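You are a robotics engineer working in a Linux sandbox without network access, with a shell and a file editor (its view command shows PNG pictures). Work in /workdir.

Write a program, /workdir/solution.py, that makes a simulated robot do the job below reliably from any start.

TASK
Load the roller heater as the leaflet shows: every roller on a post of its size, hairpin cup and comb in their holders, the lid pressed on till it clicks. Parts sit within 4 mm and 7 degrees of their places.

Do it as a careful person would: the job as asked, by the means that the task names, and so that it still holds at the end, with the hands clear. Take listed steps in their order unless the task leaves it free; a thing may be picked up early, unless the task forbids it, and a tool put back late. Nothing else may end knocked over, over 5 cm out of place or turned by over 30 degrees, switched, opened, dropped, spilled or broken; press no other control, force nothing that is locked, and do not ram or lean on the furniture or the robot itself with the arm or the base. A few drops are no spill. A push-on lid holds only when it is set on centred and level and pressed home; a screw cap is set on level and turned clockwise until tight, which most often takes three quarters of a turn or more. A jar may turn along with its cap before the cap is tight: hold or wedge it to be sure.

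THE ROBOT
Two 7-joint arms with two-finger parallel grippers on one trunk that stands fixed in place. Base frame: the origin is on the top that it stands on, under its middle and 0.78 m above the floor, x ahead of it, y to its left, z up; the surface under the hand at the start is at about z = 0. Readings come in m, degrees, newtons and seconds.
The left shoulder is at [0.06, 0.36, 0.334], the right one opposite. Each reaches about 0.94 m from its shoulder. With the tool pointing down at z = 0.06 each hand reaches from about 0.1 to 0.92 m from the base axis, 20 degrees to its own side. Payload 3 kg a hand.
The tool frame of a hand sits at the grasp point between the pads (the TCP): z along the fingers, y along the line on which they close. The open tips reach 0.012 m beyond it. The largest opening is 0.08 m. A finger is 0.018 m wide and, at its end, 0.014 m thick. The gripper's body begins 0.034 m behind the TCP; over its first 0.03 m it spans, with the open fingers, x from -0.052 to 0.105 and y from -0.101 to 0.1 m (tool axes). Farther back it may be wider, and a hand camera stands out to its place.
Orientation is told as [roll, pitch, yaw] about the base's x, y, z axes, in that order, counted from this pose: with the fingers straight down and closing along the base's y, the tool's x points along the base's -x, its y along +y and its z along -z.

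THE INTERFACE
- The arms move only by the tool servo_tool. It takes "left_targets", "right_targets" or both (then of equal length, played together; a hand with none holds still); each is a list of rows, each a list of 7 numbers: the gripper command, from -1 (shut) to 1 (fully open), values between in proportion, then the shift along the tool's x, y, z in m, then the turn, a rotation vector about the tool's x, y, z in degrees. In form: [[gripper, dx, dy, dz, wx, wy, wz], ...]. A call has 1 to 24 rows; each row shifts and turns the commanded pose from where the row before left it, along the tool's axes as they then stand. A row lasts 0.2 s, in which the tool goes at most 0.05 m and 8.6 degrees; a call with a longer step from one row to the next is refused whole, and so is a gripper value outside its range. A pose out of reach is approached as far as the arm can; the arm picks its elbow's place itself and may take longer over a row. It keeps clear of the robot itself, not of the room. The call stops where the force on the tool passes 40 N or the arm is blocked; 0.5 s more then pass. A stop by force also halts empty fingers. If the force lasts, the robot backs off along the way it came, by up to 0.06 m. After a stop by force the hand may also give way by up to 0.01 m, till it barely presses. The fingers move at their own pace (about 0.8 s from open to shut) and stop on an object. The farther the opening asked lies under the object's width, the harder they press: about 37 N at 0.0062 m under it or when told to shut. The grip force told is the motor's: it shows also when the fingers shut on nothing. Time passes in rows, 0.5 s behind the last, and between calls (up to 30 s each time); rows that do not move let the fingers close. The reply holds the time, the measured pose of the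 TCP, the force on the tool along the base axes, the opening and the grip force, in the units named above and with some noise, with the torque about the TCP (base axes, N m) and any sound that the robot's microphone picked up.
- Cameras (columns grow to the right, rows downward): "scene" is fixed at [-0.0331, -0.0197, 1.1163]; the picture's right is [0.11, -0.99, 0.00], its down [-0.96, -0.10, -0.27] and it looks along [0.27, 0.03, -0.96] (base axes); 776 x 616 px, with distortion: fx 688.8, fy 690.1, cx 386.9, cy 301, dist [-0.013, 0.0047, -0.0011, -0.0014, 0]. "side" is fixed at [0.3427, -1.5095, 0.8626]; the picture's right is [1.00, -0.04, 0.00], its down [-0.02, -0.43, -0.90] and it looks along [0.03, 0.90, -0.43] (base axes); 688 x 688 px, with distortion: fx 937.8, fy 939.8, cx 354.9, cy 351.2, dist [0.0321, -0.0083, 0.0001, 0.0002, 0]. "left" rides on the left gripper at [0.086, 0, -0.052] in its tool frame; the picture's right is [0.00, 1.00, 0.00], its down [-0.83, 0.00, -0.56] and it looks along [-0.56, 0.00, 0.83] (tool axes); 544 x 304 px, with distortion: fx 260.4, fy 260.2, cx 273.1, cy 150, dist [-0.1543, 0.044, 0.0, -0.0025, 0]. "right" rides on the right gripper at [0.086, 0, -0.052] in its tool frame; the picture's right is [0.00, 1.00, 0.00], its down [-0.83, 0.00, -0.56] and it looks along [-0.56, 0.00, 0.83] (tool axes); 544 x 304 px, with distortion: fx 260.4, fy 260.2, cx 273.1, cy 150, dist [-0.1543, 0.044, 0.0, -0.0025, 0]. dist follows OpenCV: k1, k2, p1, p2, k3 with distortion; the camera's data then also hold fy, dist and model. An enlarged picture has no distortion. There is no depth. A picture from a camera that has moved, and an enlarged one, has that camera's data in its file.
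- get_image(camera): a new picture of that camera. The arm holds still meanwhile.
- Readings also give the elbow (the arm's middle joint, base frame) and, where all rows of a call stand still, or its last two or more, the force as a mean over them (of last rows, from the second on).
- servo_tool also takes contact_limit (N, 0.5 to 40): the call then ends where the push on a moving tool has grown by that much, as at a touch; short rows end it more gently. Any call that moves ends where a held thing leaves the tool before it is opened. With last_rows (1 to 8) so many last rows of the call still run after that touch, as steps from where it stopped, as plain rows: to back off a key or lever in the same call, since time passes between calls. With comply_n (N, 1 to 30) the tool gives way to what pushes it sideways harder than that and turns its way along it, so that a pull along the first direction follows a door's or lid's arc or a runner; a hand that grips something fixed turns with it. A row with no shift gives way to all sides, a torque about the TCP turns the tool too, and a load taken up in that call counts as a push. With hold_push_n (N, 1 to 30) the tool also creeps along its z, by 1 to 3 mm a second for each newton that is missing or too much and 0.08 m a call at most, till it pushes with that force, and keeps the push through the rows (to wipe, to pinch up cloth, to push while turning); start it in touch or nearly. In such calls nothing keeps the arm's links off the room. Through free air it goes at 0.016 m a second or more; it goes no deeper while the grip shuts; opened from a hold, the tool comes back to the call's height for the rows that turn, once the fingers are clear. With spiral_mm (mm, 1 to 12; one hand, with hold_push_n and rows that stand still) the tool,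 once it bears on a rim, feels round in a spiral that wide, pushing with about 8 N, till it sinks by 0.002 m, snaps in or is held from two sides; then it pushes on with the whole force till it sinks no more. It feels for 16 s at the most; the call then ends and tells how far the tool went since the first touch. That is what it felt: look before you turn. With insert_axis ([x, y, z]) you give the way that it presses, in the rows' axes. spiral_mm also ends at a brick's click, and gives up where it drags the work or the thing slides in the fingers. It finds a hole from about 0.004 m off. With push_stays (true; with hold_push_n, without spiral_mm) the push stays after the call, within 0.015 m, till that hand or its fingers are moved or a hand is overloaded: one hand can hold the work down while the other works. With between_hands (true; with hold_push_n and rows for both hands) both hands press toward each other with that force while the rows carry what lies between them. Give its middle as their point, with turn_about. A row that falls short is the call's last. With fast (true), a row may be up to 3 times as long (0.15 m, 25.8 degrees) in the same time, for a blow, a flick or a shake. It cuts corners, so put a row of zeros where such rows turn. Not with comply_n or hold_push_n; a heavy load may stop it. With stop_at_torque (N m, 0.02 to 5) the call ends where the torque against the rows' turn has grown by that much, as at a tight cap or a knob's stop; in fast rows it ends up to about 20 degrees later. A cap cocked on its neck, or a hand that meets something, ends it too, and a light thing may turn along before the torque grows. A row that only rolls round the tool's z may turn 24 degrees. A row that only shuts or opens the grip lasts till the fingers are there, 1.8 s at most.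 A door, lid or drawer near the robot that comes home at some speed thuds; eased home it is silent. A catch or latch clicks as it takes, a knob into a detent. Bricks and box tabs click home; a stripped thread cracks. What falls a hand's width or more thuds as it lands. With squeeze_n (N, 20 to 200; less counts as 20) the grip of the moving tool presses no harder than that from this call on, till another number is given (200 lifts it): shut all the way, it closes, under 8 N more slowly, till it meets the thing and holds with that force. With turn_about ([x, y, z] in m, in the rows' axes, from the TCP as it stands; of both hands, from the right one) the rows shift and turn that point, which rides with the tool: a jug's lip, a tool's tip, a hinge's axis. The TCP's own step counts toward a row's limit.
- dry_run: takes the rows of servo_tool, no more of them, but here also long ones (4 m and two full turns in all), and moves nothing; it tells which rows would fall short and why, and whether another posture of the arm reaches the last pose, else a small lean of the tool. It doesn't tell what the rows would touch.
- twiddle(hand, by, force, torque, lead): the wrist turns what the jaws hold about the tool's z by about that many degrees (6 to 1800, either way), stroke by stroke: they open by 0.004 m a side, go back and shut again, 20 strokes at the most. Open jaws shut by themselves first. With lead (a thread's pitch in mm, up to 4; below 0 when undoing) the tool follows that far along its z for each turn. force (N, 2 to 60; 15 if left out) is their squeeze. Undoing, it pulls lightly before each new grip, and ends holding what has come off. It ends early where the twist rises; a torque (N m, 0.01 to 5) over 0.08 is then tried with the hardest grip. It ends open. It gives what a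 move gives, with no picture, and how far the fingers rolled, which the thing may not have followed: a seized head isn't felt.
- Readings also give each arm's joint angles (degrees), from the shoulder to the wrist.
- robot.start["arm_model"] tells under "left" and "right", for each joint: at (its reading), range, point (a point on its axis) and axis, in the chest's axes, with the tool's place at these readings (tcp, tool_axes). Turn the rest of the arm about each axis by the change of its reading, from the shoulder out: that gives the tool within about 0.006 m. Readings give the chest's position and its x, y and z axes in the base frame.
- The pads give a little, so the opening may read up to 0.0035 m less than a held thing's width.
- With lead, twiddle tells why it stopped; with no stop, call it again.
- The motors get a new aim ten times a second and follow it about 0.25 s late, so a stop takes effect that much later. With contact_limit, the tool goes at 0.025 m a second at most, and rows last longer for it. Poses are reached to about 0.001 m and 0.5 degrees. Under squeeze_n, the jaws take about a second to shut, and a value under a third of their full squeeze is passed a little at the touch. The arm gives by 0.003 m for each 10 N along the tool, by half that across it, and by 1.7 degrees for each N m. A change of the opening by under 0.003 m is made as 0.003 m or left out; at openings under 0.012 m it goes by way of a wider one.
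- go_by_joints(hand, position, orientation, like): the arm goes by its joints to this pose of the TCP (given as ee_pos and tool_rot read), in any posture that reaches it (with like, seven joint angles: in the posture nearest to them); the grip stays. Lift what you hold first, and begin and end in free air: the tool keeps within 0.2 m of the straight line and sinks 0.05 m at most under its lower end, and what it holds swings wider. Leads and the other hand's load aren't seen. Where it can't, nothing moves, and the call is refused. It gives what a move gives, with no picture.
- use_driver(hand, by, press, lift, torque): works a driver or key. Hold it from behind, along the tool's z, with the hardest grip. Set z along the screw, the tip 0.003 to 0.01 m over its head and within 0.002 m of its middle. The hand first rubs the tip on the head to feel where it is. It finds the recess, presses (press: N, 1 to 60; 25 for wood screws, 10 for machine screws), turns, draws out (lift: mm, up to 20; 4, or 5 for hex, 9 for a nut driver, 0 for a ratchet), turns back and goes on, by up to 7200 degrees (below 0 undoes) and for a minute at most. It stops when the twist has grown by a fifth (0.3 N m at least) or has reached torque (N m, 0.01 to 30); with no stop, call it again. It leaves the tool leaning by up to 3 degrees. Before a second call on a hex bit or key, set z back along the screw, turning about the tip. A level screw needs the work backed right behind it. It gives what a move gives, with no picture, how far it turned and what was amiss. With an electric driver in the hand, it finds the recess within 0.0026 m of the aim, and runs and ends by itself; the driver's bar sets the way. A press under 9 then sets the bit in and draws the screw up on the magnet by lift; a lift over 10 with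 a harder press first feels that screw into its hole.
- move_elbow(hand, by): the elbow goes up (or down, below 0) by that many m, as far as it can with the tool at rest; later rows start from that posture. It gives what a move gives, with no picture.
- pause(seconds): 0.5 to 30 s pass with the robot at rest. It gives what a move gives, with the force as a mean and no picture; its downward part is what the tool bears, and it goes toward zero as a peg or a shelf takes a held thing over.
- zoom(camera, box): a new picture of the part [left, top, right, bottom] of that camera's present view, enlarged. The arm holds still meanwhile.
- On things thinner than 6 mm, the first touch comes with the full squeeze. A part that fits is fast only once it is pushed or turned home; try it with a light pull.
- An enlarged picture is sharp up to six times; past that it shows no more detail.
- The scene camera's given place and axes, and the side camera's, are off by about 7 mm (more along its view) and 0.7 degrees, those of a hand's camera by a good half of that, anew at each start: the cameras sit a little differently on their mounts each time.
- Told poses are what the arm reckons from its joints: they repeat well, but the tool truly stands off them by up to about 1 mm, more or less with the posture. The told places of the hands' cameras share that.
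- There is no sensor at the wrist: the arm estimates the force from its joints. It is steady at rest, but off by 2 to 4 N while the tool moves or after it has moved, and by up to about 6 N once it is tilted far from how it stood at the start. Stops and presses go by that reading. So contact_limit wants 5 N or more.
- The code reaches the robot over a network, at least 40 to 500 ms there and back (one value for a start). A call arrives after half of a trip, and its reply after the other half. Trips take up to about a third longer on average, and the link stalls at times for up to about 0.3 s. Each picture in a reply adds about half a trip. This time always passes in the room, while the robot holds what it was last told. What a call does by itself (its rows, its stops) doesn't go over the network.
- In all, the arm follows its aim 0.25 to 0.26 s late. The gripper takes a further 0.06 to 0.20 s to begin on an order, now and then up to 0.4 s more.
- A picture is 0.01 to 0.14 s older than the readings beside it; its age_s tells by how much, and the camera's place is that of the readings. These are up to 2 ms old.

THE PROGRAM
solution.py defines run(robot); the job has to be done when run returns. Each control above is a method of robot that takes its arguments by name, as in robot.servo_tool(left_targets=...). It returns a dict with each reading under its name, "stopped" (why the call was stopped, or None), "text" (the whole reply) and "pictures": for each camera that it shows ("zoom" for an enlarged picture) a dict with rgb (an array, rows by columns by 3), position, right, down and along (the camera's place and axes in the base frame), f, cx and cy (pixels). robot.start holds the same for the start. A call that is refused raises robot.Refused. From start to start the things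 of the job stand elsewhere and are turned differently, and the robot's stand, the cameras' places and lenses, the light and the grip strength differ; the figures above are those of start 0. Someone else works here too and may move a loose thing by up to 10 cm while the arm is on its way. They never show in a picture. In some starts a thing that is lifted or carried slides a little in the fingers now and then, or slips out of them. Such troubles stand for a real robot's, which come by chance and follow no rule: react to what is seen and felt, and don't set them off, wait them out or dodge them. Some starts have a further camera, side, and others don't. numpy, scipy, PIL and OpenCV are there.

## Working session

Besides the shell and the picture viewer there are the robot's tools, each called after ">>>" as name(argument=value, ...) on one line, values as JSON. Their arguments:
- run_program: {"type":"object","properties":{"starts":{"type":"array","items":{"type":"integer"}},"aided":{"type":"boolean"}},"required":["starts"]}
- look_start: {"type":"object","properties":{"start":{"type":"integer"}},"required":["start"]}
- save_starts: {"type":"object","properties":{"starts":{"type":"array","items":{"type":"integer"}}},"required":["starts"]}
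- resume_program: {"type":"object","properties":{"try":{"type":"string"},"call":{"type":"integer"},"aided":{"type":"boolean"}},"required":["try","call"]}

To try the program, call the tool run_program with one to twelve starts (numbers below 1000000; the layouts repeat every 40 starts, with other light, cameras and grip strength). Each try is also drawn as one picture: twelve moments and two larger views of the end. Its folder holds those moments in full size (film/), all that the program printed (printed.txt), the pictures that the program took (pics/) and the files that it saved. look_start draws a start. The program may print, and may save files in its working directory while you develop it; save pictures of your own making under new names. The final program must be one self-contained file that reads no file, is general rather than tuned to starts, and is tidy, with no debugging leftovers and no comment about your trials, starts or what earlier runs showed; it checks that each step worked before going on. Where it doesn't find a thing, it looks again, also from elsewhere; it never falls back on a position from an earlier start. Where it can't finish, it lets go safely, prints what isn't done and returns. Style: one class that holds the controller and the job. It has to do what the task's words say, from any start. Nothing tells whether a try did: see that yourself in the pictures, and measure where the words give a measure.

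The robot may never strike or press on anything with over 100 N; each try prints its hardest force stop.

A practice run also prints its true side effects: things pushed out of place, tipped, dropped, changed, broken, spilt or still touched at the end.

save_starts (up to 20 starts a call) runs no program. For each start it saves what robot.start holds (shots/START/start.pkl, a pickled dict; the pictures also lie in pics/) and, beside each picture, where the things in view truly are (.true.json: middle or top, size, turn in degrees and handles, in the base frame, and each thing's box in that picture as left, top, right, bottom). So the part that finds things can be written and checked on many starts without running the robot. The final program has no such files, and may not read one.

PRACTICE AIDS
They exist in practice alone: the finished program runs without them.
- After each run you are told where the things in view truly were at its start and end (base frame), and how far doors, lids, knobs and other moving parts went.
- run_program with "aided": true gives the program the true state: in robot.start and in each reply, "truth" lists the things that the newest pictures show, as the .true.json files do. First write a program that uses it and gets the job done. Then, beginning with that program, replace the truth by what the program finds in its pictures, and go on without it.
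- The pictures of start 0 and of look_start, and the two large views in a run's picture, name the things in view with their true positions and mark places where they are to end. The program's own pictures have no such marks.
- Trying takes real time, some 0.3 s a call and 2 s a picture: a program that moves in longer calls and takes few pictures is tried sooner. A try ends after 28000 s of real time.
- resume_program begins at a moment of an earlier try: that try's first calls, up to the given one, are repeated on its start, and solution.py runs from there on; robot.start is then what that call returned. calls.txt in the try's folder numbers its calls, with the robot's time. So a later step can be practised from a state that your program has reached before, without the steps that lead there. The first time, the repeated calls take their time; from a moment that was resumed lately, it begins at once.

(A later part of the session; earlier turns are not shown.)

```bash
cd /workdir; cat src/f_job.py
```

```text
    # ------------------------------------------------------------ handling

    def close_on(self, hand, thing, grasp, opening):
        """Shuts the fingers and checks that they hold the thing."""
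        self.grip(hand, 0, squeeze_n=SQUEEZE.get(thing.kind, 40))
        short = span(thing.kind, grasp) - self.width(hand)
        # In a lengthwise grasp a pad may enter the roller's open end.
        if not -0.0025 < short < (0.013 if abs(grasp[2, 1]) > 0.7 else 0.0035):
            self.grip(hand, opening)
            raise Setback(f"the {hand} hand did not get hold of the {thing.kind} part")
        self.load[hand] = SimpleNamespace(thing=thing, grip=settled(thing.kind, inv(self.tool(hand)) @ thing.frame),
                                          width=self.width(hand), breadth=self.width(hand) + 2 * max(short, 0),
                                          clear_of=None, passed=False)

    def release(self, hand, room):
        """Opens the fingers by that much and goes up."""
        load, self.load[hand] = self.load[hand], None
        load.thing.frame = self.tool(hand) @ load.grip
        self.grip(hand, min(0.08, load.breadth + room))
        self.servo(hand, moved(self.tool(hand), 0.05 * Z))

    def take(self, plan):
        """Looks at the thing from close by, grips it and lifts it."""
        hand, thing = plan.hand, plan.thing
        self.clicked = False
        self.grip(hand, plan.opening)
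        self.begin(plan)
        views = [self.look(hand)]
        self.sight(thing, views, required=False)
        if not self.reachable(hand, thing.frame @ plan.grasp):
            raise Setback(f"the {hand} hand does not reach the {thing.kind} part")
        self.move(hand, moved(thing.frame @ plan.grasp, 0.04 * Z))
        self.sight(thing, views + [self.look(hand)])
        goal = thing.frame @ plan.grasp
        if self.hand_gap(goal, plan.opening, self.solids([thing])) < 0:
            raise Setback(f"no room for the fingers at the {thing.kind} part")
        self.move(hand, moved(goal, 0.025 * Z))
        if self.servo(hand, goal, step=0.009, contact_limit=10):
            if apart(self.tool(hand), goal)[0] > 0.004:
                raise Setback(f"the {hand} hand met something on its way to the {thing.kind} part")
            self.move(hand, moved(self.tool(hand), 0.001 * Z))
        self.close_on(hand, thing, plan.grasp, plan.opening)
        self.load[hand].clear_of = plan.clear_of
        height = 0.03 if thing.kind == "lid" and plan.clear_of else plan.above[2, 3] - plan.goal[2, 3]
        self.move(hand, moved(goal, height * Z))

    def hand_over(self, meeting):
        """Passes the load to the other hand, which takes it by its top."""
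        giver, taker = meeting.offer.hand, meeting.take.hand
        load = self.load[giver]
        opening = span(load.thing.kind, meeting.top) + 0.016
        self.arrange(giver, meeting.offer.low, PARK)
        self.grip(taker, opening)
        self.travel(taker, meeting.take.q)
        try:
            self.sight_load(giver, [self.look(taker), self.look(giver)])
            load.thing.frame = self.tool(giver) @ load.grip
            goal = load.thing.frame @ meeting.top
            self.move(taker, goal @ pose(-0.03 * Z))
            self.check_load(giver)
            self.move(taker, goal, contact_limit=10)
            self.close_on(taker, load.thing, meeting.top, opening)
        except Setback:
            self.servo(taker, meeting.take.above)
            raise
        self.load[giver], self.load[taker].passed = None, True
        self.grip(giver, load.breadth + 0.016)
        self.move(giver, meeting.offer.above)
        self.servo(taker, goal @ pose(-0.03 * Z))
        self.travel(giver, PARK)

    def set_down(self, hand):
        plan = self.resting(hand)
        if not plan:
            raise Setback(f"no free place for the {self.load[hand].thing.kind} part")
        self.begin(plan)
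        self.move(hand, moved(plan.goal, 0.015 * Z))
        self.servo(hand, moved(plan.goal, -0.004 * Z), step=0.005, contact_limit=6)
        self.release(hand, 0.012)

    def lower(self, hand, goal, lift):
        """Lowers the load to that lift over the goal and tells whether it got there; if it caught, it is raised again."""
        over = ENTRY.get(self.load[hand].thing.kind, 0.044) + 0.008
        self.servo(hand, moved(goal, over * Z), contact_limit=7)
        self.clicked = False
        self.servo(hand, moved(goal, (lift or -0.004) * Z), step=0.005, contact_limit=7)
        height = self.tool(hand)[2, 3] - goal[2, 3]
        if height < max(0.006, lift + 0.002):
            return True
        self.servo(hand, moved(self.tool(hand), max(over - height, 0.004) * Z))
        return False

    def seat(self, plan):
        """Brings the load into its seat and lets it go."""
        hand, load = plan.hand, self.load[plan.hand]
        kind = load.thing.kind
        self.begin(plan)
        view = self.look(hand)
        self.sight_heater([view])
        self.sight_load(hand, [view])
        goal = self.seat_frame(kind, plan.seat) @ spun(plan.spin) @ inv(load.grip)
        self.move(hand, moved(goal, (self.tool(hand)[2, 3] - goal[2, 3]) * Z))
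        aims = [moved(goal, shift) for shift in PLAY.get(kind, 0.003) * FEELING @ self.heater[:3, :2].T]
        if not any(self.lower(hand, aim, plan.lift) for aim in aims):
            raise Setback(f"the {kind} part does not go into its seat")
        if kind == "lid":
            self.press_home(hand)
        load.thing.seat = plan.seat
        self.release(hand, 0.006)
        load.thing.frame = self.seat_frame(kind, plan.seat)

    def press_home(self, hand):
        """Presses the lid down, harder and harder, until it clicks."""
        for force in (12, 18, 24, 30, 30):
            if not self.clicked:
                self.call("servo_tool", **{hand + "_targets": self.rows(hand, self.aim[hand], 1) * 7}, hold_push_n=force)
                self.aim[hand] = self.tool(hand)
        if not self.clicked:
            self.servo(hand, moved(self.tool(hand), -0.014 * Z), step=0.001)
        if not self.clicked:
            raise Setback("the lid did not click")

    def deliver(self, hand):
        """Takes the next step with what the hand holds."""
        load = self.load[hand]
        plan = not load.clear_of and self.seating(hand)
        easy = plan and plan.cost < EASY
        meeting = not (easy or load.clear_of or load.passed) and self.meeting(hand)
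        if meeting:
            self.hand_over(meeting)
        elif plan and (plan.cost < EASY + DETOUR_COST or load.thing.kind in FLAT):
            self.seat(plan)
        else:
            self.set_down(hand)

    def recover(self, setback):
        """Notes what has failed and lifts a hand that is down among the things."""
        print(f"Setback: {setback}")
        self.setbacks += 1
        self.failures += [self.attempt] if self.attempt else []
        for hand in HANDS:
            tool, load = self.tool(hand), self.load[hand]
            lowest = (tool @ load.grip)[2, 3] - HALF[load.thing.kind][2] if load else tool[2, 3] - 0.02
            if lowest < CARRY_HEIGHT - 0.005:
                with suppress(Setback):
                    self.servo(hand, moved(tool, (CARRY_HEIGHT - lowest) * Z))

    def park(self, posture=PARK):
        for hand in sorted(HANDS, key=lambda hand: self.tool(hand)[2, 3]):
            self.travel(hand, posture)

    # ------------------------------------------------------------ the job

    def step(self):
        """Does the next step of the job; tells whether there was one."""
        self.attempt = None
        if not self.prepared:
            self.prepare()
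        for hand in HANDS:
            if self.load[hand]:
                self.deliver(hand)
                return True
        self.park()
        self.survey()
        kind = next((thing.kind for kind in SEATS for thing in self.things if thing.kind == kind and thing.seat is None), None)
        if kind is None:
            return False
        loose = [thing for thing in self.things if thing.kind == kind and thing.seat is None]
        standing = [thing for thing in loose if thing.frame[2, 2] > 0.7]
        if not standing:
            loose = [loose[self.setbacks % len(loose)]]
            self.inspect(loose[0])
        self.take(self.choose(standing or loose))
        return True

    def let_go(self):
        """Sets down whatever a hand still holds and takes both hands away."""
        for hand in HANDS:
            try:
                if self.load[hand]:
                    self.set_down(hand)
                self.travel(hand, PARK)
            except Setback as setback:
                print(f"Setback: {setback}")

    def run(self):
        for hand in HANDS:
            self.servo(hand, moved(self.tool(hand), [-0.08, 0, 0.1]), 0.045)
        seated = 0
        while self.setbacks < 8 and self.state["time_s"] < TIME_LIMIT:
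            try:
                if not self.step():
                    break
            except Setback as setback:
                self.recover(setback)
            if sum(thing.seat is not None for thing in self.things) > seated:
                seated, self.setbacks, self.failures = seated + 1, 0, []
        self.let_go()
        undone = [f"{kind} ({len(self.free_seats(kind))})" for kind in SEATS if self.free_seats(kind)]
        print("Not loaded: " + ", ".join(undone) if undone else "The heater is loaded and its lid has clicked.")


def run(robot):
    RollerLoader(robot).run()
```

```bash
cd /workdir; cat tmp/build.sh; echo ----; cat tmp/dev.py; echo ----; cat tmp/x5.py; echo ----; cat tmp/m_all.py; echo ----; cat tmp/m_e1.py; echo ----; cat tmp/p1.py
```

```text
cd /workdir; cat src/*.py tmp/dev.py tmp/x5.py tmp/$1.py > solution.py; python -c "import ast;ast.parse(open('solution.py').read())"
----
KINDS={'large hair roller':'large','medium hair roller':'medium','small hair roller':'small','hairpin cup':'cup','setting comb':'comb','clear heater lid':'lid'}
def from_truth(truth):
    things=[]; heater=None
    for t in truth:
        if t['name']=='roller heater': heater=pose([t['centre'][0],t['centre'][1],MAT_TOP])@spun(t['yaw']+90)
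        if t['name'] not in KINDS: continue
        k=KINDS[t['name']]; c=np.array(t['centre'],float)
        if t['tilt']>45:
            a=np.radians(t['yaw']+90); f=along_axis(c,np.array([np.cos(a),np.sin(a),0]))
        elif k=='lid': f=pose(c-0.010*Z)@spun(t['yaw']+90)
        elif k=='comb': f=pose(c)@spun(t['yaw']+90)
        else: f=pose(c)
        things.append(SimpleNamespace(kind=k,frame=f,seat=None))
    return heater,things
----

import time, pickle, traceback
np.set_printoptions(precision=4,suppress=True,linewidth=200)
def dl(a,b): return np.round(np.r_[(a[:3,3]-b[:3,3])*1000],1)
class Dev(RollerLoader):
    tag=''; truth=None; refused=0
    def call(self, control, **a):
        if self.state['time_s']>1700 or self.n>1200: raise RuntimeError('watchdog')
        try: r=super().call(control,**a)
        except Setback as e:
            self.n+=0; self.refused+=1; print('  REFUSED',a.get('hand'),a.get('position'),str(e)[:150])
            if self.refused>300: raise RuntimeError('watchdog')
            raise
        h=a.get('hand') or ('left' if 'left_targets' in a else 'right' if 'right_targets' in a else None)
        o={k:v for k,v in a.items() if 'targets' not in k and k not in('like','position','orientation','hand')}
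        self.n+=1
        if control in('zoom','get_image'):
            cam=a['camera']; self.truth=r.get('truth') or self.truth
            self.shots.append(dict(tag=self.tag,cam=cam,pic=r['pictures']['zoom' if control=='zoom' else cam],truth=r.get('truth'),tools={h:self.tool(h) for h in HANDS},q={h:self.joints(h) for h in HANDS},w={h:self.width(h) for h in HANDS},loads={h:(l.thing.kind,l.grip) for h,l in self.load.items() if l},things=[dict(vars(t)) for t in self.things],heater=self.heater,mat=self.mat,mounts=dict(self.mounts),whites={k:v.copy() for k,v in self.whites.items()}))
            if control!='zoom': print('  SNAP',len(self.shots)-1,cam,self.tag)
        elif control=='dry_run': pass
        elif h and (control!='go_by_joints' or r['stopped']): print(f"  #{self.n} {control[:5]} {h[0]} {o} t={r['time_s']} p={r[h+'_ee_pos']} rot={r[h+'_tool_rot']} F={r[h+'_contact_force']} T={r[h+'_wrist_torque']} w={r[h+'_gripper_width']} g={r[h+'_grasp_force']} stop={r['stopped']}",[l for l in r['text'].split('\n') if 'heard' in l.lower()])
        return r
    def err(self,t,f=None):
        f=t.frame if f is None else f
        if not self.truth: return ''
        c=[x for x in from_truth(self.truth)[1] if x.kind==t.kind]
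        return dl(f,min(c,key=lambda x:apart(x.frame,f)[0]).frame) if c else 'unseen'
    def survey(self):
        self.tag='survey'; n=len(self.shots); super().survey()
        print('SURVEY shots',n,len(self.shots)-1,'missing',{k:self.missing(k) for k in SEATS if self.missing(k)},'seated',sum(t.seat is not None for t in self.things))
    def calibrate(self,a,b):
        super().calibrate(a,b); print('CALIB',len(b),self.heater[:3,3],np.degrees(rotvec(self.heater[:3,:3])),'mat',(inv(self.heater)@self.mat)[:3,3],self.whites)
    def move_heater(self,f): print('HEATER MOVES',dl(f,self.heater),apart(f,self.heater)[1]); super().move_heater(f)
    def inspect(self,t): self.tag='inspect'; super().inspect(t)
    def recheck(self,things,views):
        g=super().recheck(things,views)
        for t in g: print('  GONE',t.kind,t.frame[:3,3],t.seat,vars(self.place(t,t.frame,views,.005)).get('score'),'err',self.err(t))
        return g
    def sight(self,t,views,required=True):
        b=t.frame; super().sight(t,views,required); print('  SIGHT',t.kind,'moved',dl(t.frame,b),'err',self.err(t),np.round(self.judge(t,t.frame,views[-1:]),2))
    def sight_load(self,h,views):
        l=self.load[h]; g=l.grip; super().sight_load(h,views); f=self.tool(h)@l.grip
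        print('  LOAD',l.thing.kind,'slid',dl(l.grip,g),round(apart(l.grip,g)[1],1),'err',self.err(l.thing,f),np.round(self.judge(l.thing,f,views),2))
    def take(self,p):
        print('TAKE',p.thing.kind,p.thing.frame[:3,3],'lying' if abs(p.thing.frame[2,2])<.7 else '',p.hand,round(p.cost,1),round(p.gap,4),'aside' if p.clear_of else ''); self.tag='take '+p.thing.kind; super().take(p)
    def seat(self,p):
        print('SEAT',p.hand,p.seat,p.lift,round(p.cost,1),round(p.gap,4)); self.tag='seat '+self.load[p.hand].thing.kind; super().seat(p)
    def lower(self,h,g,l):
        r=super().lower(h,g,l)
        if not r: print('  CAUGHT',self.load[h].thing.kind)
        return r
    def set_down(self,h): print('SETDOWN'); super().set_down(h)
    def hand_over(self,m): print('MEET'); self.tag='meet'; super().hand_over(m)
def run(robot):
    import sys; sys.stdout=open('log.txt','w',buffering=1)
    d=Dev(robot); d.shots=[]; d.n=0
    try: MAIN(d)
    except Exception: traceback.print_exc(file=sys.stdout)
    finally:
        sys.stdout=sys.__stdout__; pickle.dump(d.shots,open('shots.pkl','wb'))
        L=open('log.txt').read().splitlines(); print('\n'.join(l[:160] for l in L if l.startswith(('Setback','Not','The','Trace','  CAUGHT')) or 'Error' in l))
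def restore(d,run,i,load=None):
    sh=pickle.load(open(f'/workdir/runs/{run}/shots.pkl','rb'))[i]
    d.mounts,d.whites,d.heater,d.mat,d.things,d.prepared=sh['mounts'],sh['whites'],sh['heater'],sh['mat'],[SimpleNamespace(**t) for t in sh['things']],True
    for h in HANDS: d.opening[h]=d.width(h)
    if load:
        for h,(k,g) in sh['loads'].items():
            t=min((t for t in d.things if t.kind==k and t.seat is None),key=lambda t:apart(t.frame,d.tool(h))[0])
            d.load[h]=SimpleNamespace(thing=t,grip=g,width=d.width(h),breadth=d.width(h)+.001,clear_of=None,passed=False); d.opening[h]=0
def tru(d,name): return [(t['centre'],t['yaw'],t['tilt']) for t in d.truth if name in t['name']]
----
def MAIN(d): d.run()
----
def MAIN(d):
    st0=pickle.load(open('/workdir/shots/1/start.pkl','rb')); d.arms={h:make_arm(st0,h) for h in HANDS}; d.robot.start=dict(d.robot.start,pictures=st0['pictures'])
    restore(d,'017_start81',106,True); h='right'; load=d.load[h]; home=d.tool(h)
    p=d.seating(h); d.begin(p); d.look(h); print(tru(d,'comb'),tru(d,'roller heater'))
    goal=d.seat_frame('comb',0)@spun(p.spin)@inv(load.grip)
    for off in ((0,0),(0,.002),(0,-.002),(.002,0),(0,.0035),(0,-.005)):
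        g=moved(goal,[*off,0]); d.move(h,moved(g,.024*Z)); d.look(h); a=tru(d,'comb')
        d.servo(h,moved(g,.003*Z),step=.005,contact_limit=7); d.look(h); print('OFF',off,'left',(d.tool(h)[2,3]-g[2,3]-.003)*1000,a,tru(d,'comb'),tru(d,'roller heater'))
        d.servo(h,moved(g,.024*Z))
    d.move(h,moved(g,.09*Z)); v=d.look(h); d.sight_load(h,[v]); print(tru(d,'comb'))
    d.move(h,home); d.move(h,moved(home,-.08*Z)); d.grip(h,.02); d.load[h]=None; d.move(h,moved(home,-.02*Z)); d.look(h); print('DROP',tru(d,'comb')); d.move(h,moved(home,.05*Z)); d.look(h); d.park(); d.tiles()
----
import re
def sub(f,a,b,n=1):
    s=open('src/'+f).read(); assert s.count(a)>=1,(f,a); assert n==0 or s.count(a)==n,(f,a,s.count(a)); open('src/'+f,'w').write(s.replace(a,b))
A,B,C,D,E,F='a_head.py b_vision.py c_motion.py d_plan.py e_sight.py f_job.py'.split()
```

```bash
cd /workdir; cat tmp/t3.py; echo ----; cat tmp/h5.py; echo ----; cat tmp/h3.py; echo ---; cat tmp/show.py; ls runs; ls tmp
```

```text
import sys,json,pickle,time,glob
exec(''.join(open(f).read() for f in sorted(glob.glob('src/*.py')))); exec(open('tmp/dev.py').read())
np.set_printoptions(precision=3,suppress=True,linewidth=170)
class Off(RollerLoader):
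    def setq(self,h,q):
        self.state[h+'_joint angles']=np.degrees(q); T=tool_pose(self.arms[h],q); self.state[h+'_ee_pos']=T[:3,3]
        self.state[h+'_tool_rot']=Rotation.from_matrix((T@DOWN)[:3,:3]).as_euler('xyz',degrees=True); self.aim[h]=T
    def travel(self,h,g):
        if np.abs(g-self.joints(h)).max()<.03: return
        try:
            st=self.route(h,g,.02)
            if not st: self.log.append("[tight]"); st=self.route(h,g,.006)
            if not st: raise Setback("noway")
        except Setback:
            q=np.array([self.joints(h),g]); print('NOWAY',h,self.load[h] and self.load[h].thing.kind,np.degrees(q).round(),self.clearance(h,q,self.solids(),self.load[h]),limit_room(self.arms[h],q),tool_pose(self.arms[h],q)[:,:3,3],np.degrees(self.joints(OTHER[h])).round())
            raise
        L=np.linalg.norm(np.diff([self.joints(h)]+st,axis=0),axis=1).sum(); D=np.linalg.norm(g-self.joints(h))
        if L>D+1.5: self.log.append(f'[long {len(st)} {L:.1f}/{D:.1f}]')
        self.setq(h,g)
    def servo(self,h,goal,step=0,**o):
        p=follow(self.arms[h],self.joints(h),goal)
        if p is None: return 'unreachable'
        self.setq(h,p[-1])
    def grip(self,h,o,**k):
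        self.opening[h]=o; self.state[h+'_gripper_width']=o or self.w
    def close_on(self,h,t,g,o): self.w=span(t.kind,g); super().close_on(h,t,g,o)
    def reachable(self,*a): return True
    def look(self,*a): pass
    def sight(self,*a,**k): pass
    sight_load=sight_heater=inspect=survey=prepare=press_home=sight
    def take(self,p):
        self.log.append(f"\n  {p.thing.kind} {p.thing.frame[:2,3]} {'LY' if abs(p.thing.frame[2,2])<.7 else ''} {'ASIDE' if p.clear_of else ''} "+d(p)+(f' off {p.grasp[:3,3]}' if p.thing.kind=='comb' or abs(p.thing.frame[2,2])<.7 else '')); super().take(p)
    def seat(self,p): self.log.append(f'| seat lift {p.lift} '+d(p)); super().seat(p)
    def hand_over(self,m): self.log.append(f'\n      MEET {m.cost:.1f} {m.offer.goal[:3,3]} {m.offer.goal[:3,2]} {np.degrees(m.offer.low).round().astype(int).tolist()} {np.degrees(m.take.low).round().astype(int).tolist()}'); super().hand_over(m)
    def set_down(self,h):
        t=self.load[h].thing; super().set_down(h); t.frame[2,3]+=.004; self.log.append(f'| SETDOWN {t.frame[:3,3]}')
def make(s):
    st=pickle.load(open(f'shots/{s}/start.pkl','rb')); R=Off(SimpleNamespace(start=st)); R.log=[]
    R.heater,R.things=from_truth(json.load(open(f'shots/{s}/pics/000_scene.true.json'))['things']); R.mat=R.heater@pose([.03,0,0])
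    return R
def d(p): return f"{p.hand[0]} c{p.cost:.1f} gap {p.gap*1000:.0f} room {p.room*1000:.0f} lean {np.degrees(np.arccos(min(1,-p.goal[2,2]))):.0f}"
if __name__=='__main__':
  flip=int(sys.argv[1]); full=int(sys.argv[2])
  for s in map(int,sys.argv[3:]):
    R=make(s); t0=time.time()
    for t in R.things:
        if flip and abs(t.frame[2,2])<.7: t.frame=t.frame@spun(180,X)
    R.run(); lines=' '.join(R.log).split('\n')
    if full==2: lines=[l for l in lines if any(k in l for k in ('long','SETDOWN')) and 'lid' not in l or any(float(x)>8 for x in __import__('re').findall(r'(?: c|MEET )([\d.]+)',l)) and 'lid' not in l]
    if not full: lines=[l for l in lines if any(k in l for k in ('LY','ASIDE','MEET','comb','long','SETDOWN')) or 'lean 0' not in l.split('|')[0]]
    print(s,'seated',sum(t.seat is not None for t in R.things),'t %.0f'%(time.time()-t0),'\n'.join(lines),flush=True)
----
exec(open('tmp/v.py').read())
def load(run,i,n=4):
    R=loader(int(run.split('start')[1])); S=pickle.load(open(f'runs/{run}/shots.pkl','rb')); sh=S[i]
    R.mounts=sh['mounts']; R.whites=sh['whites']; R.heater,R.mat,R.things=sh['heater'],sh['mat'],[SimpleNamespace(**t) for t in sh['things']]
    return R,[at(R,x) for x in S[i:i+n]]
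def crop(R,V,p,items=(),k=2,h=170):
    v=min(V,key=lambda v:norm(pixels(v,p)-np.array(v.rgb.shape[1::-1])/2)); im=np.pad(draw(v,items,k,R),((400,400),(400,400),(0,0))); c=(pixels(v,p)*k).astype(int)+400
    return im[c[1]-h:c[1]+h,c[0]-h:c[0]+h]
def sheet(out,n):
    while len(out)%n: out.append(out[0]*0)
    cv2.imwrite('tmp/m0.png',np.vstack([np.hstack(out[i:i+n]) for i in range(0,len(out),n)]))
if __name__=='__main__':
    out=[]
    for i in (21,46,60,90,113,133,140):
        R,V=load('019_start40',i); out.append(crop(R,V,np.array([.33,-.11,.03]),k=1))
    R,V=load('019_start50',104); t=[t for t in R.things if t.kind=='cup'][0]; out.append(crop(R,V,t.frame[:3,3],[(t,t.frame)],3))
    sheet(out,4)
----
exec(open('tmp/v.py').read())
for a in sys.argv[2:]: exec(a)
lib=pickle.load(open('tmp/comblib.pkl','rb')); res={}
for what,run,i,tr,shots in lib:
    R=loader(int(run.split('start')[1])); sh=shots[0]
    R.mounts=sh['mounts']; R.whites=sh['whites']; R.heater,R.mat,R.things=sh['heater'],sh['mat'],[SimpleNamespace(**t) for t in sh['things']]
    V=[at(R,x) for x in shots]; t=[t for t in R.things if t.kind=='comb'][0]; E=[]
    for dx,dy,da in ((0,0,0),(.003,.002,1),(-.003,-.002,1),(.002,-.003,-1.5),(-.002,.003,-1.5)):
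        f0=tr@pose([dx,dy,0])@spun(da)
        if what=='held':
            h=[h for h in sh['loads']][0]; f0=tr@pose([0,dy,dx*.5])@spun(da,X); f=R.fit(t,f0,V,IN_FINGERS,.008,sh['tools'][h][:3,:3]); sc=R.judge(t,f,V)[0]
        else: p=R.place(t,f0,V,.007 if what=='hand' else .005); f,sc=p.frame,p.score
        e=inv(tr)@f; E.append([*(e[:3,3]*1000),np.degrees(norm(rotvec(e[:3,:3]))),sc])
    E=np.array(E); res.setdefault(what,[]).append(E)
    if sys.argv[1]=='v': print(what,run[5:],i,'mean',E.mean(0),'range',np.ptp(E,axis=0),'minscore %.2f'%E[:,4].min())
for w,E in res.items():
    E=np.array(E); print(w,len(E),'rms',np.sqrt((E**2).mean((0,1))),'max',abs(E).max((0,1)),'score low',np.sort(E[:,:,4].min(1))[:5])
---
import sys,pickle,cv2,numpy as np
S=pickle.load(open(sys.argv[1]+'/shots.pkl','rb')); cols=int(sys.argv[2]); out=[]
if len(sys.argv)==3:
    print([(i,s['tag']) for i,s in enumerate(S)]); sys.exit()
for i in map(int,sys.argv[3:]):
    im=cv2.resize(S[i]['pic']['rgb'][:,:,::-1],(544,304)).copy(); cv2.putText(im,f"{i} {S[i]['tag']}",(3,14),0,.5,(0,255,255)); out.append(im)
while len(out)%cols: out.append(out[0]*0)
cv2.imwrite('tmp/m0.png',np.vstack([np.hstack(out[i:i+cols]) for i in range(0,len(out),cols)]))
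003_start4
004_start4
005_start0
006_start7
007_start7
008_start7
009_start7
010_start32
010_start7
011_start23
012_start17
012_start21
013_start17
013_start21
014_start1
014_start22
014_start26
014_start5
015_start22
015_start5
016_start41
016_start44
016_start62
016_start66
017_start102
017_start106
017_start81
017_start84
018_start81
019_start124
019_start40
019_start43
019_start49
019_start50
019_start51
019_start65
019_start74
base.py
build.sh
cal.pkl
cam.py
comblib.pkl
dev.py
e1.py
e2.py
e3.py
e4.py
g1.py
g2.py
g3.py
g4.py
g5.py
g6.py
g7.py
g8.py
g9.py
h1.py
h2.py
h3.py
h3lib.py
h4.py
h5.py
h6.py
h7.py
k1.py
k2.py
k3.py
kin.py
m0.png
m1.png
m2.png
m_all.py
m_e1.py
m_survey.py
mont.py
o0.txt
o1
o1.txt
o2
o2.txt
p1.py
p2.py
p3.py
p4.py
show.py
t1.py
t2.py
t3.py
t4.py
v.py
v1.py
v2.py
v3.py
v4.py
v5.py
v6.py
v7.py
v8.py
x1.py
x2.py
x3.py
x4.py
x5.py
xdev.py
```

```bash
cd /workdir; grep -hoE "stop=[^[]*" runs/01[5-9]*/log.txt | sed -E 's/[0-9.]+/N/g' | sort | uniq -c | sort -rn | head; grep -hE "left the" runs/01[5-9]*/log.txt | cut -c1-260 | head -30; grep -h Setback runs/01[6-9]*/log.txt | sed -E 's/[0-9.]+/N/g' | sort | uniq -c | sort -rn; cat tmp/v.py
```

```text
   2917 stop=None 
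    125 stop=stopped in row N (right hand): the force on the tool changed by as much as was asked; the commanded pose now lies on the row's line, as far along as the tool got 
    118 stop=stopped in row N (left hand): the force on the tool changed by as much as was asked; the commanded pose now lies on the row's line, as far along as the tool got 
     10 stop=stopped in row N (left hand): the held thing left the tool; the commanded pose is now the measured one 
      5 stop=stopped in row N (right hand): the held thing left the tool; the commanded pose is now the measured one 
      4 stop=stopped in row N (left hand): the force on the tool passed its limit at N N (the readings are from after the stop); the commanded pose is now the measured one 
      2 stop=stopped in row N (left hand): the arm was blocked (arm near the other arm); the commanded pose is now the measured one 
  #286 servo l {} t=519.7 p=[0.3171, -0.2894, 0.1343] rot=[0.0, 0.0, -90.0] F=[1.2, 1.6, 0.7] T=[-0.14, 0.19, 0.08] w=0.0 g=21.3 stop=stopped in row 4 (left hand): the held thing left the tool; the commanded pose is now the measured one []
Setback: the left hand ended 35 mm from its goal (stopped in row 4 (left hand): the held thing left the tool; the commanded pose is now the measured one)
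  #46 servo r {} t=105.2 p=[0.4032, -0.2776, 0.1708] rot=[-0.1, -0.1, 29.9] F=[0.0, 1.3, -0.5] T=[-0.1, -0.08, 0.06] w=0.0 g=33.7 stop=stopped in row 5 (right hand): the held thing left the tool; the commanded pose is now the measured one []
  #151 servo l {} t=242.9 p=[0.1861, -0.2538, 0.1066] rot=[-0.1, -19.8, -175.7] F=[-0.4, 0.6, -0.4] T=[-0.1, 0.07, 0.18] w=0.0 g=30.1 stop=stopped in row 4 (left hand): the held thing left the tool; the commanded pose is now the measured one []
  #331 servo l {} t=504.5 p=[0.2595, -0.2773, 0.139] rot=[0.1, 0.0, -119.8] F=[-1.4, 1.1, -0.1] T=[0.03, 0.07, -0.02] w=0.0 g=25.9 stop=stopped in row 4 (left hand): the held thing left the tool; the commanded pose is now the measured one []
  #140 servo l {} t=215.7 p=[0.2599, -0.2046, 0.1711] rot=[0.2, 0.0, -120.0] F=[-0.4, 0.7, 0.0] T=[0.21, -0.03, -0.18] w=0.0 g=19.1 stop=stopped in row 5 (left hand): the held thing left the tool; the commanded pose is now the measured one []
  #271 servo l {} t=399.1 p=[0.1979, -0.3447, 0.1441] rot=[0.0, -35.8, -134.8] F=[-1.5, 0.1, -0.3] T=[0.16, -0.25, -0.2] w=0.0 g=15.6 stop=stopped in row 5 (left hand): the held thing left the tool; the commanded pose is now the measured one []
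  #97 servo l {} t=188.5 p=[0.3425, -0.2187, 0.1719] rot=[0.0, 0.1, -60.2] F=[2.0, 0.6, -0.6] T=[-0.35, 0.13, 0.01] w=0.0 g=18.7 stop=stopped in row 5 (left hand): the held thing left the tool; the commanded pose is now the measured one []
  #47 servo r {} t=114.4 p=[0.3333, -0.0943, 0.1702] rot=[0.1, -0.2, 30.0] F=[-2.2, 0.5, -1.5] T=[0.0, -0.25, 0.01] w=0.0 g=10.8 stop=stopped in row 5 (right hand): the held thing left the tool; the commanded pose is now the measured one []
  #279 servo l {} t=514.9 p=[0.3342, -0.1672, 0.1406] rot=[-0.1, -0.1, -90.1] F=[0.2, 1.6, 0.3] T=[-0.19, 0.17, 0.04] w=0.0 g=15.6 stop=stopped in row 4 (left hand): the held thing left the tool; the commanded pose is now the measured one []
  #185 servo r {} t=338.9 p=[0.473, -0.1719, 0.1525] rot=[-0.2, -0.1, -0.2] F=[0.4, -1.3, 0.4] T=[0.08, 0.04, -0.07] w=0.0 g=20.0 stop=stopped in row 5 (right hand): the held thing left the tool; the commanded pose is now the measured one []
  #165 servo l {} t=302.7 p=[0.2604, -0.1045, 0.1691] rot=[0.1, -0.2, -75.1] F=[-0.4, -0.9, -1.1] T=[0.13, 0.19, 0.03] w=0.0 g=17.5 stop=stopped in row 5 (left hand): the held thing left the tool; the commanded pose is now the measured one []
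  #247 servo l {} t=376.6 p=[0.3403, -0.2866, 0.1703] rot=[0.0, 0.1, -89.8] F=[-0.2, -1.7, -1.0] T=[0.18, -0.01, 0.11] w=0.0 g=20.2 stop=stopped in row 5 (left hand): the held thing left the tool; the commanded pose is now the measured one ['heard: thud']
  #47 servo r {} t=117.1 p=[0.4066, -0.1724, 0.1639] rot=[0.1, -0.2, 30.1] F=[-0.2, 0.2, 0.2] T=[-0.02, -0.12, -0.13] w=0.03 g=0.0 stop=stopped in row 5 (right hand): the held thing left the tool; the commanded pose is now the measured one []
Setback: the right hand ended 7 mm from its goal (stopped in row 5 (right hand): the held thing left the tool; the commanded pose is now the measured one)
  #247 servo l {} t=448.2 p=[0.4109, -0.3363, 0.1713] rot=[0.0, 0.0, -89.7] F=[1.4, 0.5, 0.2] T=[-0.15, 0.11, 0.08] w=0.0 g=25.6 stop=stopped in row 5 (left hand): the held thing left the tool; the commanded pose is now the measured one ['heard: thud']
  #423 servo r {} t=743.8 p=[0.407, -0.1009, 0.141] rot=[0.1, -0.1, 30.1] F=[-0.2, 0.5, 0.7] T=[0.13, -0.04, -0.05] w=0.0 g=24.9 stop=stopped in row 4 (right hand): the held thing left the tool; the commanded pose is now the measured one []
     10 Setback: no free place for the large part
      9 Setback: the comb part is not as it was
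      7 Setback: the left hand ended N mm from its goal (stopped in row N (left hand): the force on the tool changed by as much as was asked; the commanded pose now lies on the row's line, as far along as the tool got)
      5 Setback: the left hand did not get hold of the large part
      4 Setback: the small part slipped out of the left hand
      4 Setback: the left hand ended N mm from its goal (stopped in row N (left hand): the force on the tool passed its limit at N N (the readings are from after the stop); the commanded pose is now the measured one)
      3 Setback: the medium part slipped out of the left hand
      2 Setback: the large part slipped out of the right hand
      2 Setback: the large part slipped out of the left hand
      2 Setback: the large part is not as it was
      1 Setback: the small part slipped out of the right hand
      1 Setback: the small part is not as it was
      1 Setback: the right hand ended N mm from its goal (stopped in row N (right hand): the held thing left the tool; the commanded pose is now the measured one)
      1 Setback: the medium part slipped out of the right hand
      1 Setback: the left hand met something on its way to the small part
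      1 Setback: something near the large part has been moved
      1 Setback: no room for the fingers at the large part
      1 Setback: no room for the fingers at the comb part
import sys,json,pickle,time,glob
exec(''.join(open(f).read() for f in sorted(glob.glob('src/*.py')))); exec(open('tmp/dev.py').read())
np.set_printoptions(precision=2,suppress=True,linewidth=190)
def loader(s):
    return RollerLoader(SimpleNamespace(start=pickle.load(open(f'shots/{s%40}/start.pkl','rb'))))
def at(R,shot):
    for h in HANDS:
        R.state[h+'_joint angles']=np.degrees(shot['q'][h]); R.state[h+'_gripper_width']=shot['w'][h]; T=shot['tools'][h]
        R.state[h+'_ee_pos']=T[:3,3]; R.state[h+'_tool_rot']=Rotation.from_matrix((T@DOWN)[:3,:3]).as_euler('xyz',degrees=True)
    return R.as_view(shot['cam'],shot['pic'])
def draw(view,items,k=2,R=None):
    im=cv2.resize(np.clip(view.rgb[:,:,::-1]*1.2,0,255).astype(np.uint8),None,fx=k,fy=k,interpolation=cv2.INTER_CUBIC)
    for t,f in items:
        e=edge_marks(view,t.kind,f,.0014); hid=hidden(view.frame[:3,3],e.points,R.screens(view,t)) if R else e.shown*False
        for p,m,h in zip(pixels(view,e.points[e.shown]),e.marks[e.shown],hid[e.shown]):
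            if abs(p).max()<3000: cv2.circle(im,tuple(int(v) for v in (((p+.5)*k-.5)*8)),10,(255,128,0) if h else (0,255,0) if m>.5 else (0,0,255),-1,cv2.LINE_AA,3)
    return im
def delta(a,b): return np.r_[(a[:3,3]-b[:3,3])*1000,np.degrees(rotvec(a[:3,:3]@b[:3,:3].T))]
HEAT=SimpleNamespace(kind='heater')
```

```bash
cd /workdir; python tmp/h5.py
```

```text
(no output)
```

View /workdir/tmp/m0.png

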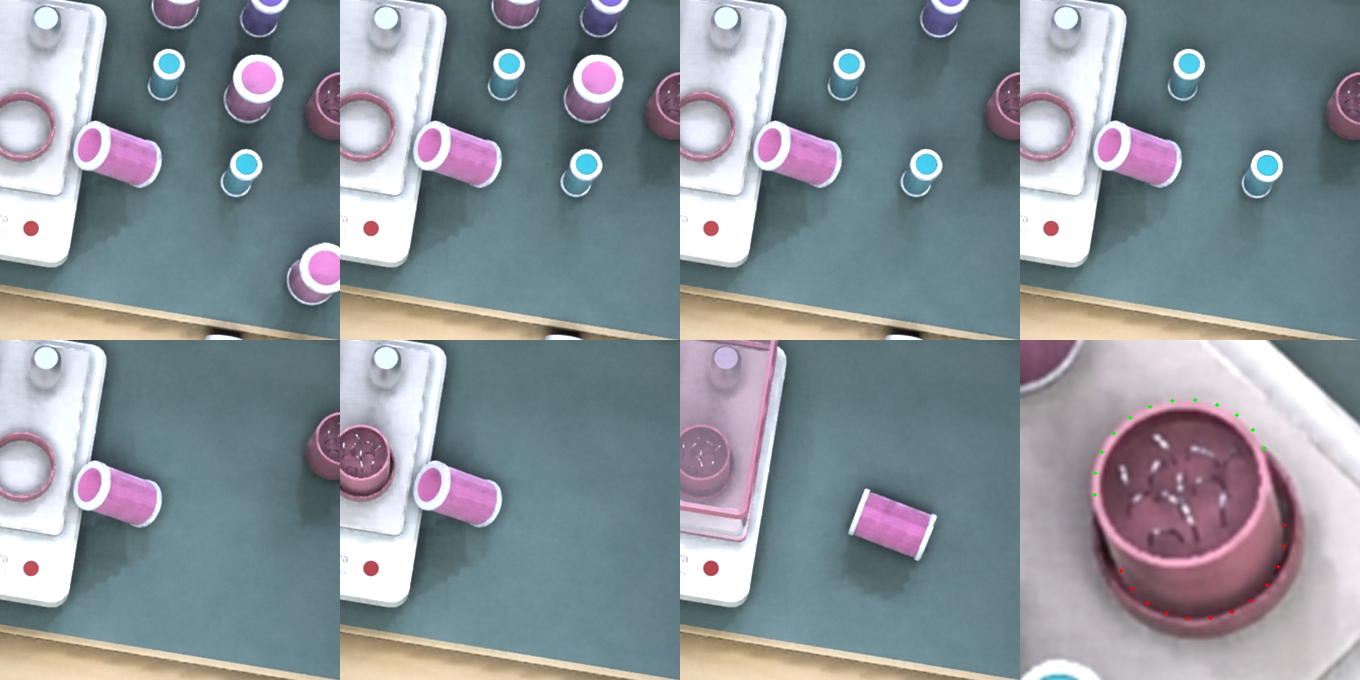

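```bash
cd /workdir; for r in runs/01[679]*; do echo $r; grep -vE "^  #|SNAP" $r/log.txt | grep -A7 -E "TAKE comb" | grep -vE "SURVEY|TAKE lid|SIGHT lid" | cut -c1-150 | head -9; done; cat runs/019_start40/log.txt | sed -n '/TAKE comb/,/TAKE lid/p' | cut -c1-220
```

```text
runs/016_start41
TAKE comb [0.2597 0.2694 0.0289]  right 3.7 0.0191 
  SIGHT comb moved [ 0.   0.8 -0. ] err [-0.2  0.3 -0.1] [1. 1.]
  SIGHT comb moved [0.  0.3 0. ] err [-0.2  0.5 -0.1] [1. 1.]
SEAT right 0 0.003 2.7 0.0064
  LOAD comb slid [0. 0. 0.] 0.0 err [-0.1  0.7  0.1] [1.   0.54]
runs/016_start44
TAKE comb [0.199  0.3298 0.029 ]  left 12.6 0.01 
  SIGHT comb moved [-0.2 -3.8  0. ] err [ 0.8 -2.   0.1] [0.99 1.  ]
  SIGHT comb moved [0.5 1.1 0.1] err [ 1.3 -0.9  0.1] [0.92 1.  ]
Setback: the left hand ended 1 mm from its goal (stopped in row 1 (left hand): the force on the tool changed by as much as was asked; the commanded po
TAKE comb [0.199  0.3296 0.0291]  left 12.7 0.0099 
  SIGHT comb moved [ 0.1 -3.7  0. ] err [ 1.1 -2.1  0.2] [0.97 1.  ]
  SIGHT comb moved [-0.1  1.3  0. ] err [ 1.  -0.8  0.2] [0.96 1.  ]
Setback: the left hand ended 2 mm from its goal (stopped in row 2 (left hand): the force on the tool passed its limit at 40 N (the readings are from a
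TAKE comb [0.199  0.3301 0.0292]  left 12.6 0.0104 
runs/016_start62
runs/016_start66
TAKE comb [0.2595 0.2686 0.0289]  right 3.7 0.0183 
  SIGHT comb moved [0.  0.4 0. ] err [-0.5 -0.9 -0. ] [1. 1.]
  SIGHT comb moved [-0.1  0.  -0. ] err [-0.6 -0.9 -0.1] [1. 1.]
SEAT right 0 0.003 2.9 0.0059
  LOAD comb slid [0. 0. 0.] 0.0 err [-0.4 -1.1 -0.4] [1.   0.33]
runs/017_start102
TAKE comb [0.2135 0.3193 0.029 ]  right 9.0 0.0084 
  SIGHT comb moved [-3.2 -0.2  0. ] err  [1. 1.]
  SIGHT comb moved [ 0.2  0.1 -0. ] err  [1. 1.]
Setback: no room for the fingers at the comb part
TAKE comb [0.2108 0.3192 0.029 ]  right 9.5 0.0314 
Setback: the comb part is not as it was
TAKE comb [0.2108 0.3192 0.029 ]  left 12.6 0.0061 
  SIGHT comb moved [ 0.5 -2.4  0. ] err  [1. 1.]
  SIGHT comb moved [-0.3  2.2  0. ] err  [1.   0.83]
runs/017_start106
TAKE comb [0.2598 0.269  0.029 ]  right 3.7 0.0171 
  SIGHT comb moved [0.5 1.6 0. ] err  [1. 1.]
  SIGHT comb moved [-0.1  0.3 -0. ] err  [1. 1.]
SEAT right 0 0.003 2.7 0.0067
  LOAD comb slid [0. 0. 0.] 0.0 err  [0.96 0.54]
runs/017_start81
TAKE comb [0.263  0.2698 0.029 ]  right 3.7 0.0192 
  SIGHT comb moved [-1.7  0.6  0. ] err  [1. 1.]
  SIGHT comb moved [-2.1  0.1  0. ] err  [1. 1.]
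SEAT right 0 0.003 2.6 0.0068
  LOAD comb slid [-0.  -0.   1.1] 1.3 err  [0.29 0.47]
runs/017_start84
TAKE comb [0.1981 0.327  0.029 ]  right 14.5 0.0078 
Setback: the comb part is not as it was
TAKE comb [0.1981 0.3269 0.029 ]  right 14.5 0.0079 
Setback: the comb part is not as it was
TAKE comb [0.1981 0.3269 0.029 ]  right 14.5 0.008 
Setback: the comb part is not as it was
TAKE comb [0.1981 0.3269 0.029 ]  right 14.5 0.0081 
Setback: the comb part is not as it was
  REFUSED left [0.3985406291770198, 0.5969470768542198, 0.5309506602433316] go_by_joints was refused: it found no way there; nothing moved
runs/019_start124
TAKE comb [0.1983 0.3267 0.0289]  right 14.8 0.0071 
  SIGHT comb moved [ 1.7  1.9 -0. ] err  [0.95 1.  ]
  SIGHT comb moved [-0.9 -1.  -0.3] err  [1. 1.]
SEAT right 0 0.003 8.7 0.0069
  LOAD comb slid [0. 0. 0.] 0.0 err  [0.92 0.8 ]
runs/019_start40
TAKE comb [0.2516 0.3793 0.0289]  right 8.8 0.0119 
  SIGHT comb moved [ 1.  -1.1 -0. ] err  [1. 1.]
  SIGHT comb moved [ 0.1  0.  -0. ] err  [0.96 1.  ]
SEAT right 0 0.006 4.8 0.006
  LOAD comb slid [0. 0. 0.] 0.0 err  [1.   0.35]
  CAUGHT comb
runs/019_start43
TAKE comb [0.2557 0.3744 0.029 ]  right 8.4 0.01 
  SIGHT comb moved [0.8 0.2 0. ] err  [1. 1.]
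  SIGHT comb moved [-0.1 -0.   0. ] err  [1. 1.]
SEAT right 0 0.003 2.9 0.0059
  LOAD comb slid [0. 0. 0.] 0.0 err  [1.   0.23]
runs/019_start49
TAKE comb [0.2605 0.3191 0.029 ]  right 5.1 0.0196 
  SIGHT comb moved [0.2 0.2 0. ] err  [1. 1.]
  SIGHT comb moved [-0.2  0.1 -0. ] err  [1. 1.]
SEAT right 0 0.003 2.8 0.0064
  LOAD comb slid [0. 0. 0.] 0.0 err  [1.   0.46]
runs/019_start50
TAKE comb [0.2604 0.3698 0.029 ]  right 6.8 0.0297 
  SIGHT comb moved [-0.5  0.1  0. ] err  [1. 1.]
  SIGHT comb moved [-0.   0.5 -0. ] err  [1. 1.]
SEAT right 0 0.003 2.7 0.0067
  LOAD comb slid [0. 0. 0.] 0.0 err  [0.94 0.62]
runs/019_start51
TAKE comb [0.2588 0.419  0.0289]  left 8.6 0.0169 
  SIGHT comb moved [ 2.   3.2 -0. ] err  [1.   0.87]
  SIGHT comb moved [-0.3  0.1 -0. ] err  [1.   0.87]
MEET
  LOAD comb slid [0. 0. 0.] 0.0 err  [0.8 1. ]
SEAT right 0 0.003 3.7 0.0073
  LOAD comb slid [0. 0. 0.] 0.0 err  [1.   0.69]
runs/019_start65
TAKE comb [0.261  0.3692 0.029 ]  right 7.9 0.0073 
  SIGHT comb moved [-0.4 -0.7 -0. ] err  [1. 1.]
  SIGHT comb moved [-0.4 -0.  -0. ] err  [0.99 1.  ]
SEAT right 0 0.003 2.8 0.0064
  LOAD comb slid [0. 0. 0.] 0.0 err  [1.   0.62]
  CAUGHT comb
  CAUGHT comb
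runs/019_start74
TAKE comb [0.2636 0.374  0.029 ]  right 7.1 0.0154 
  SIGHT comb moved [ 0.1 -0.5 -0. ] err  [0.99 1.  ]
  SIGHT comb moved [-0.   0.1 -0. ] err  [0.99 1.  ]
SEAT right 0 0.006 4.8 0.006
  LOAD comb slid [0. 0. 0.] 0.0 err  [1.   0.38]
TAKE comb [0.2516 0.3793 0.0289]  right 8.8 0.0119 
  #417 servo r {} t=738.0 p=[0.3978, -0.5972, 0.5308] rot=[0.0, 0.0, 0.0] F=[-0.5, 0.6, -0.3] T=[0.05, -0.03, 0.09] w=0.0211 g=0.0 stop=None []
  SNAP 130 right take comb
  SIGHT comb moved [ 1.  -1.1 -0. ] err  [1. 1.]
  #423 servo r {} t=748.2 p=[0.259, 0.3267, 0.0859] rot=[8.1, -11.9, 89.4] F=[-0.5, -0.1, 0.5] T=[0.02, -0.05, 0.07] w=0.0211 g=0.0 stop=None []
  SNAP 131 right take comb
  SIGHT comb moved [ 0.1  0.  -0. ] err  [0.96 1.  ]
  #425 servo r {} t=749.7 p=[0.2589, 0.3266, 0.0707] rot=[8.1, -11.9, 89.4] F=[-1.5, 0.3, 0.4] T=[-0.02, -0.24, 0.09] w=0.0211 g=0.1 stop=None []
  #426 servo r {'contact_limit': 10} t=751.5 p=[0.2588, 0.3265, 0.0454] rot=[8.1, -11.9, 89.3] F=[-1.0, 0.7, -0.1] T=[0.01, -0.03, 0.04] w=0.0211 g=0.1 stop=None []
  #427 servo r {'squeeze_n': 40} t=752.6 p=[0.2578, 0.3264, 0.0455] rot=[8.3, -11.9, 89.4] F=[-4.0, 1.3, -0.4] T=[0.01, -0.03, 0.06] w=0.0045 g=27.0 stop=None []
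  #428 servo r {} t=754.4 p=[0.2588, 0.326, 0.1549] rot=[8.1, -11.8, 89.4] F=[-2.4, 0.6, -0.9] T=[0.04, -0.19, 0.04] w=0.0045 g=27.6 stop=None []
SEAT right 0 0.006 4.8 0.006
  SNAP 132 right seat comb
  LOAD comb slid [0. 0. 0.] 0.0 err  [1.   0.35]
  #431 servo r {} t=758.4 p=[0.257, 0.0933, 0.1708] rot=[0.0, -12.0, 91.4] F=[-2.7, 0.2, -0.9] T=[0.16, -0.23, 0.02] w=0.0045 g=26.9 stop=None []
  #432 servo r {'contact_limit': 7} t=761.9 p=[0.2567, 0.0931, 0.1015] rot=[0.0, -12.0, 91.4] F=[-1.9, -0.1, -1.3] T=[0.11, -0.19, 0.03] w=0.0045 g=27.4 stop=None []
  #433 servo r {'contact_limit': 7} t=763.7 p=[0.2571, 0.0929, 0.0894] rot=[0.0, -12.4, 91.5] F=[-0.3, 1.4, -0.9] T=[-0.07, 0.0, -0.01] w=0.0045 g=27.0 stop=stopped in row 4 (right hand): the force on the tool changed by
  #434 servo r {} t=764.7 p=[0.2568, 0.0927, 0.1018] rot=[0.0, -12.5, 91.5] F=[-1.0, 1.5, -0.5] T=[-0.08, 0.0, 0.01] w=0.0045 g=27.4 stop=None []
  CAUGHT comb
  #435 servo r {'contact_limit': 7} t=765.7 p=[0.2567, 0.0949, 0.102] rot=[0.0, -11.9, 91.5] F=[-2.2, 0.6, -1.0] T=[0.01, -0.21, 0.11] w=0.0045 g=26.7 stop=None []
  #436 servo r {'contact_limit': 7} t=767.3 p=[0.2568, 0.0956, 0.0874] rot=[-0.1, -12.5, 91.5] F=[-2.9, 1.7, 1.2] T=[0.32, -0.2, 0.13] w=0.0045 g=27.0 stop=None []
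  #437 servo r {} t=768.5 p=[0.2567, 0.0954, 0.0858] rot=[-0.1, -12.0, 91.0] F=[-2.3, 1.4, -0.7] T=[0.01, -0.17, 0.03] w=0.0115 g=0.1 stop=None []
  #438 servo r {} t=769.6 p=[0.2567, 0.095, 0.1358] rot=[-0.1, -12.0, 91.0] F=[-1.8, 1.8, -0.3] T=[-0.13, -0.16, 0.0] w=0.0115 g=0.0 stop=None []
SURVEY shots 133 136 missing {'large': 1} seated 11
TAKE lid [0.4585 0.395  0.0512]  left 0.9 0.0331 
```

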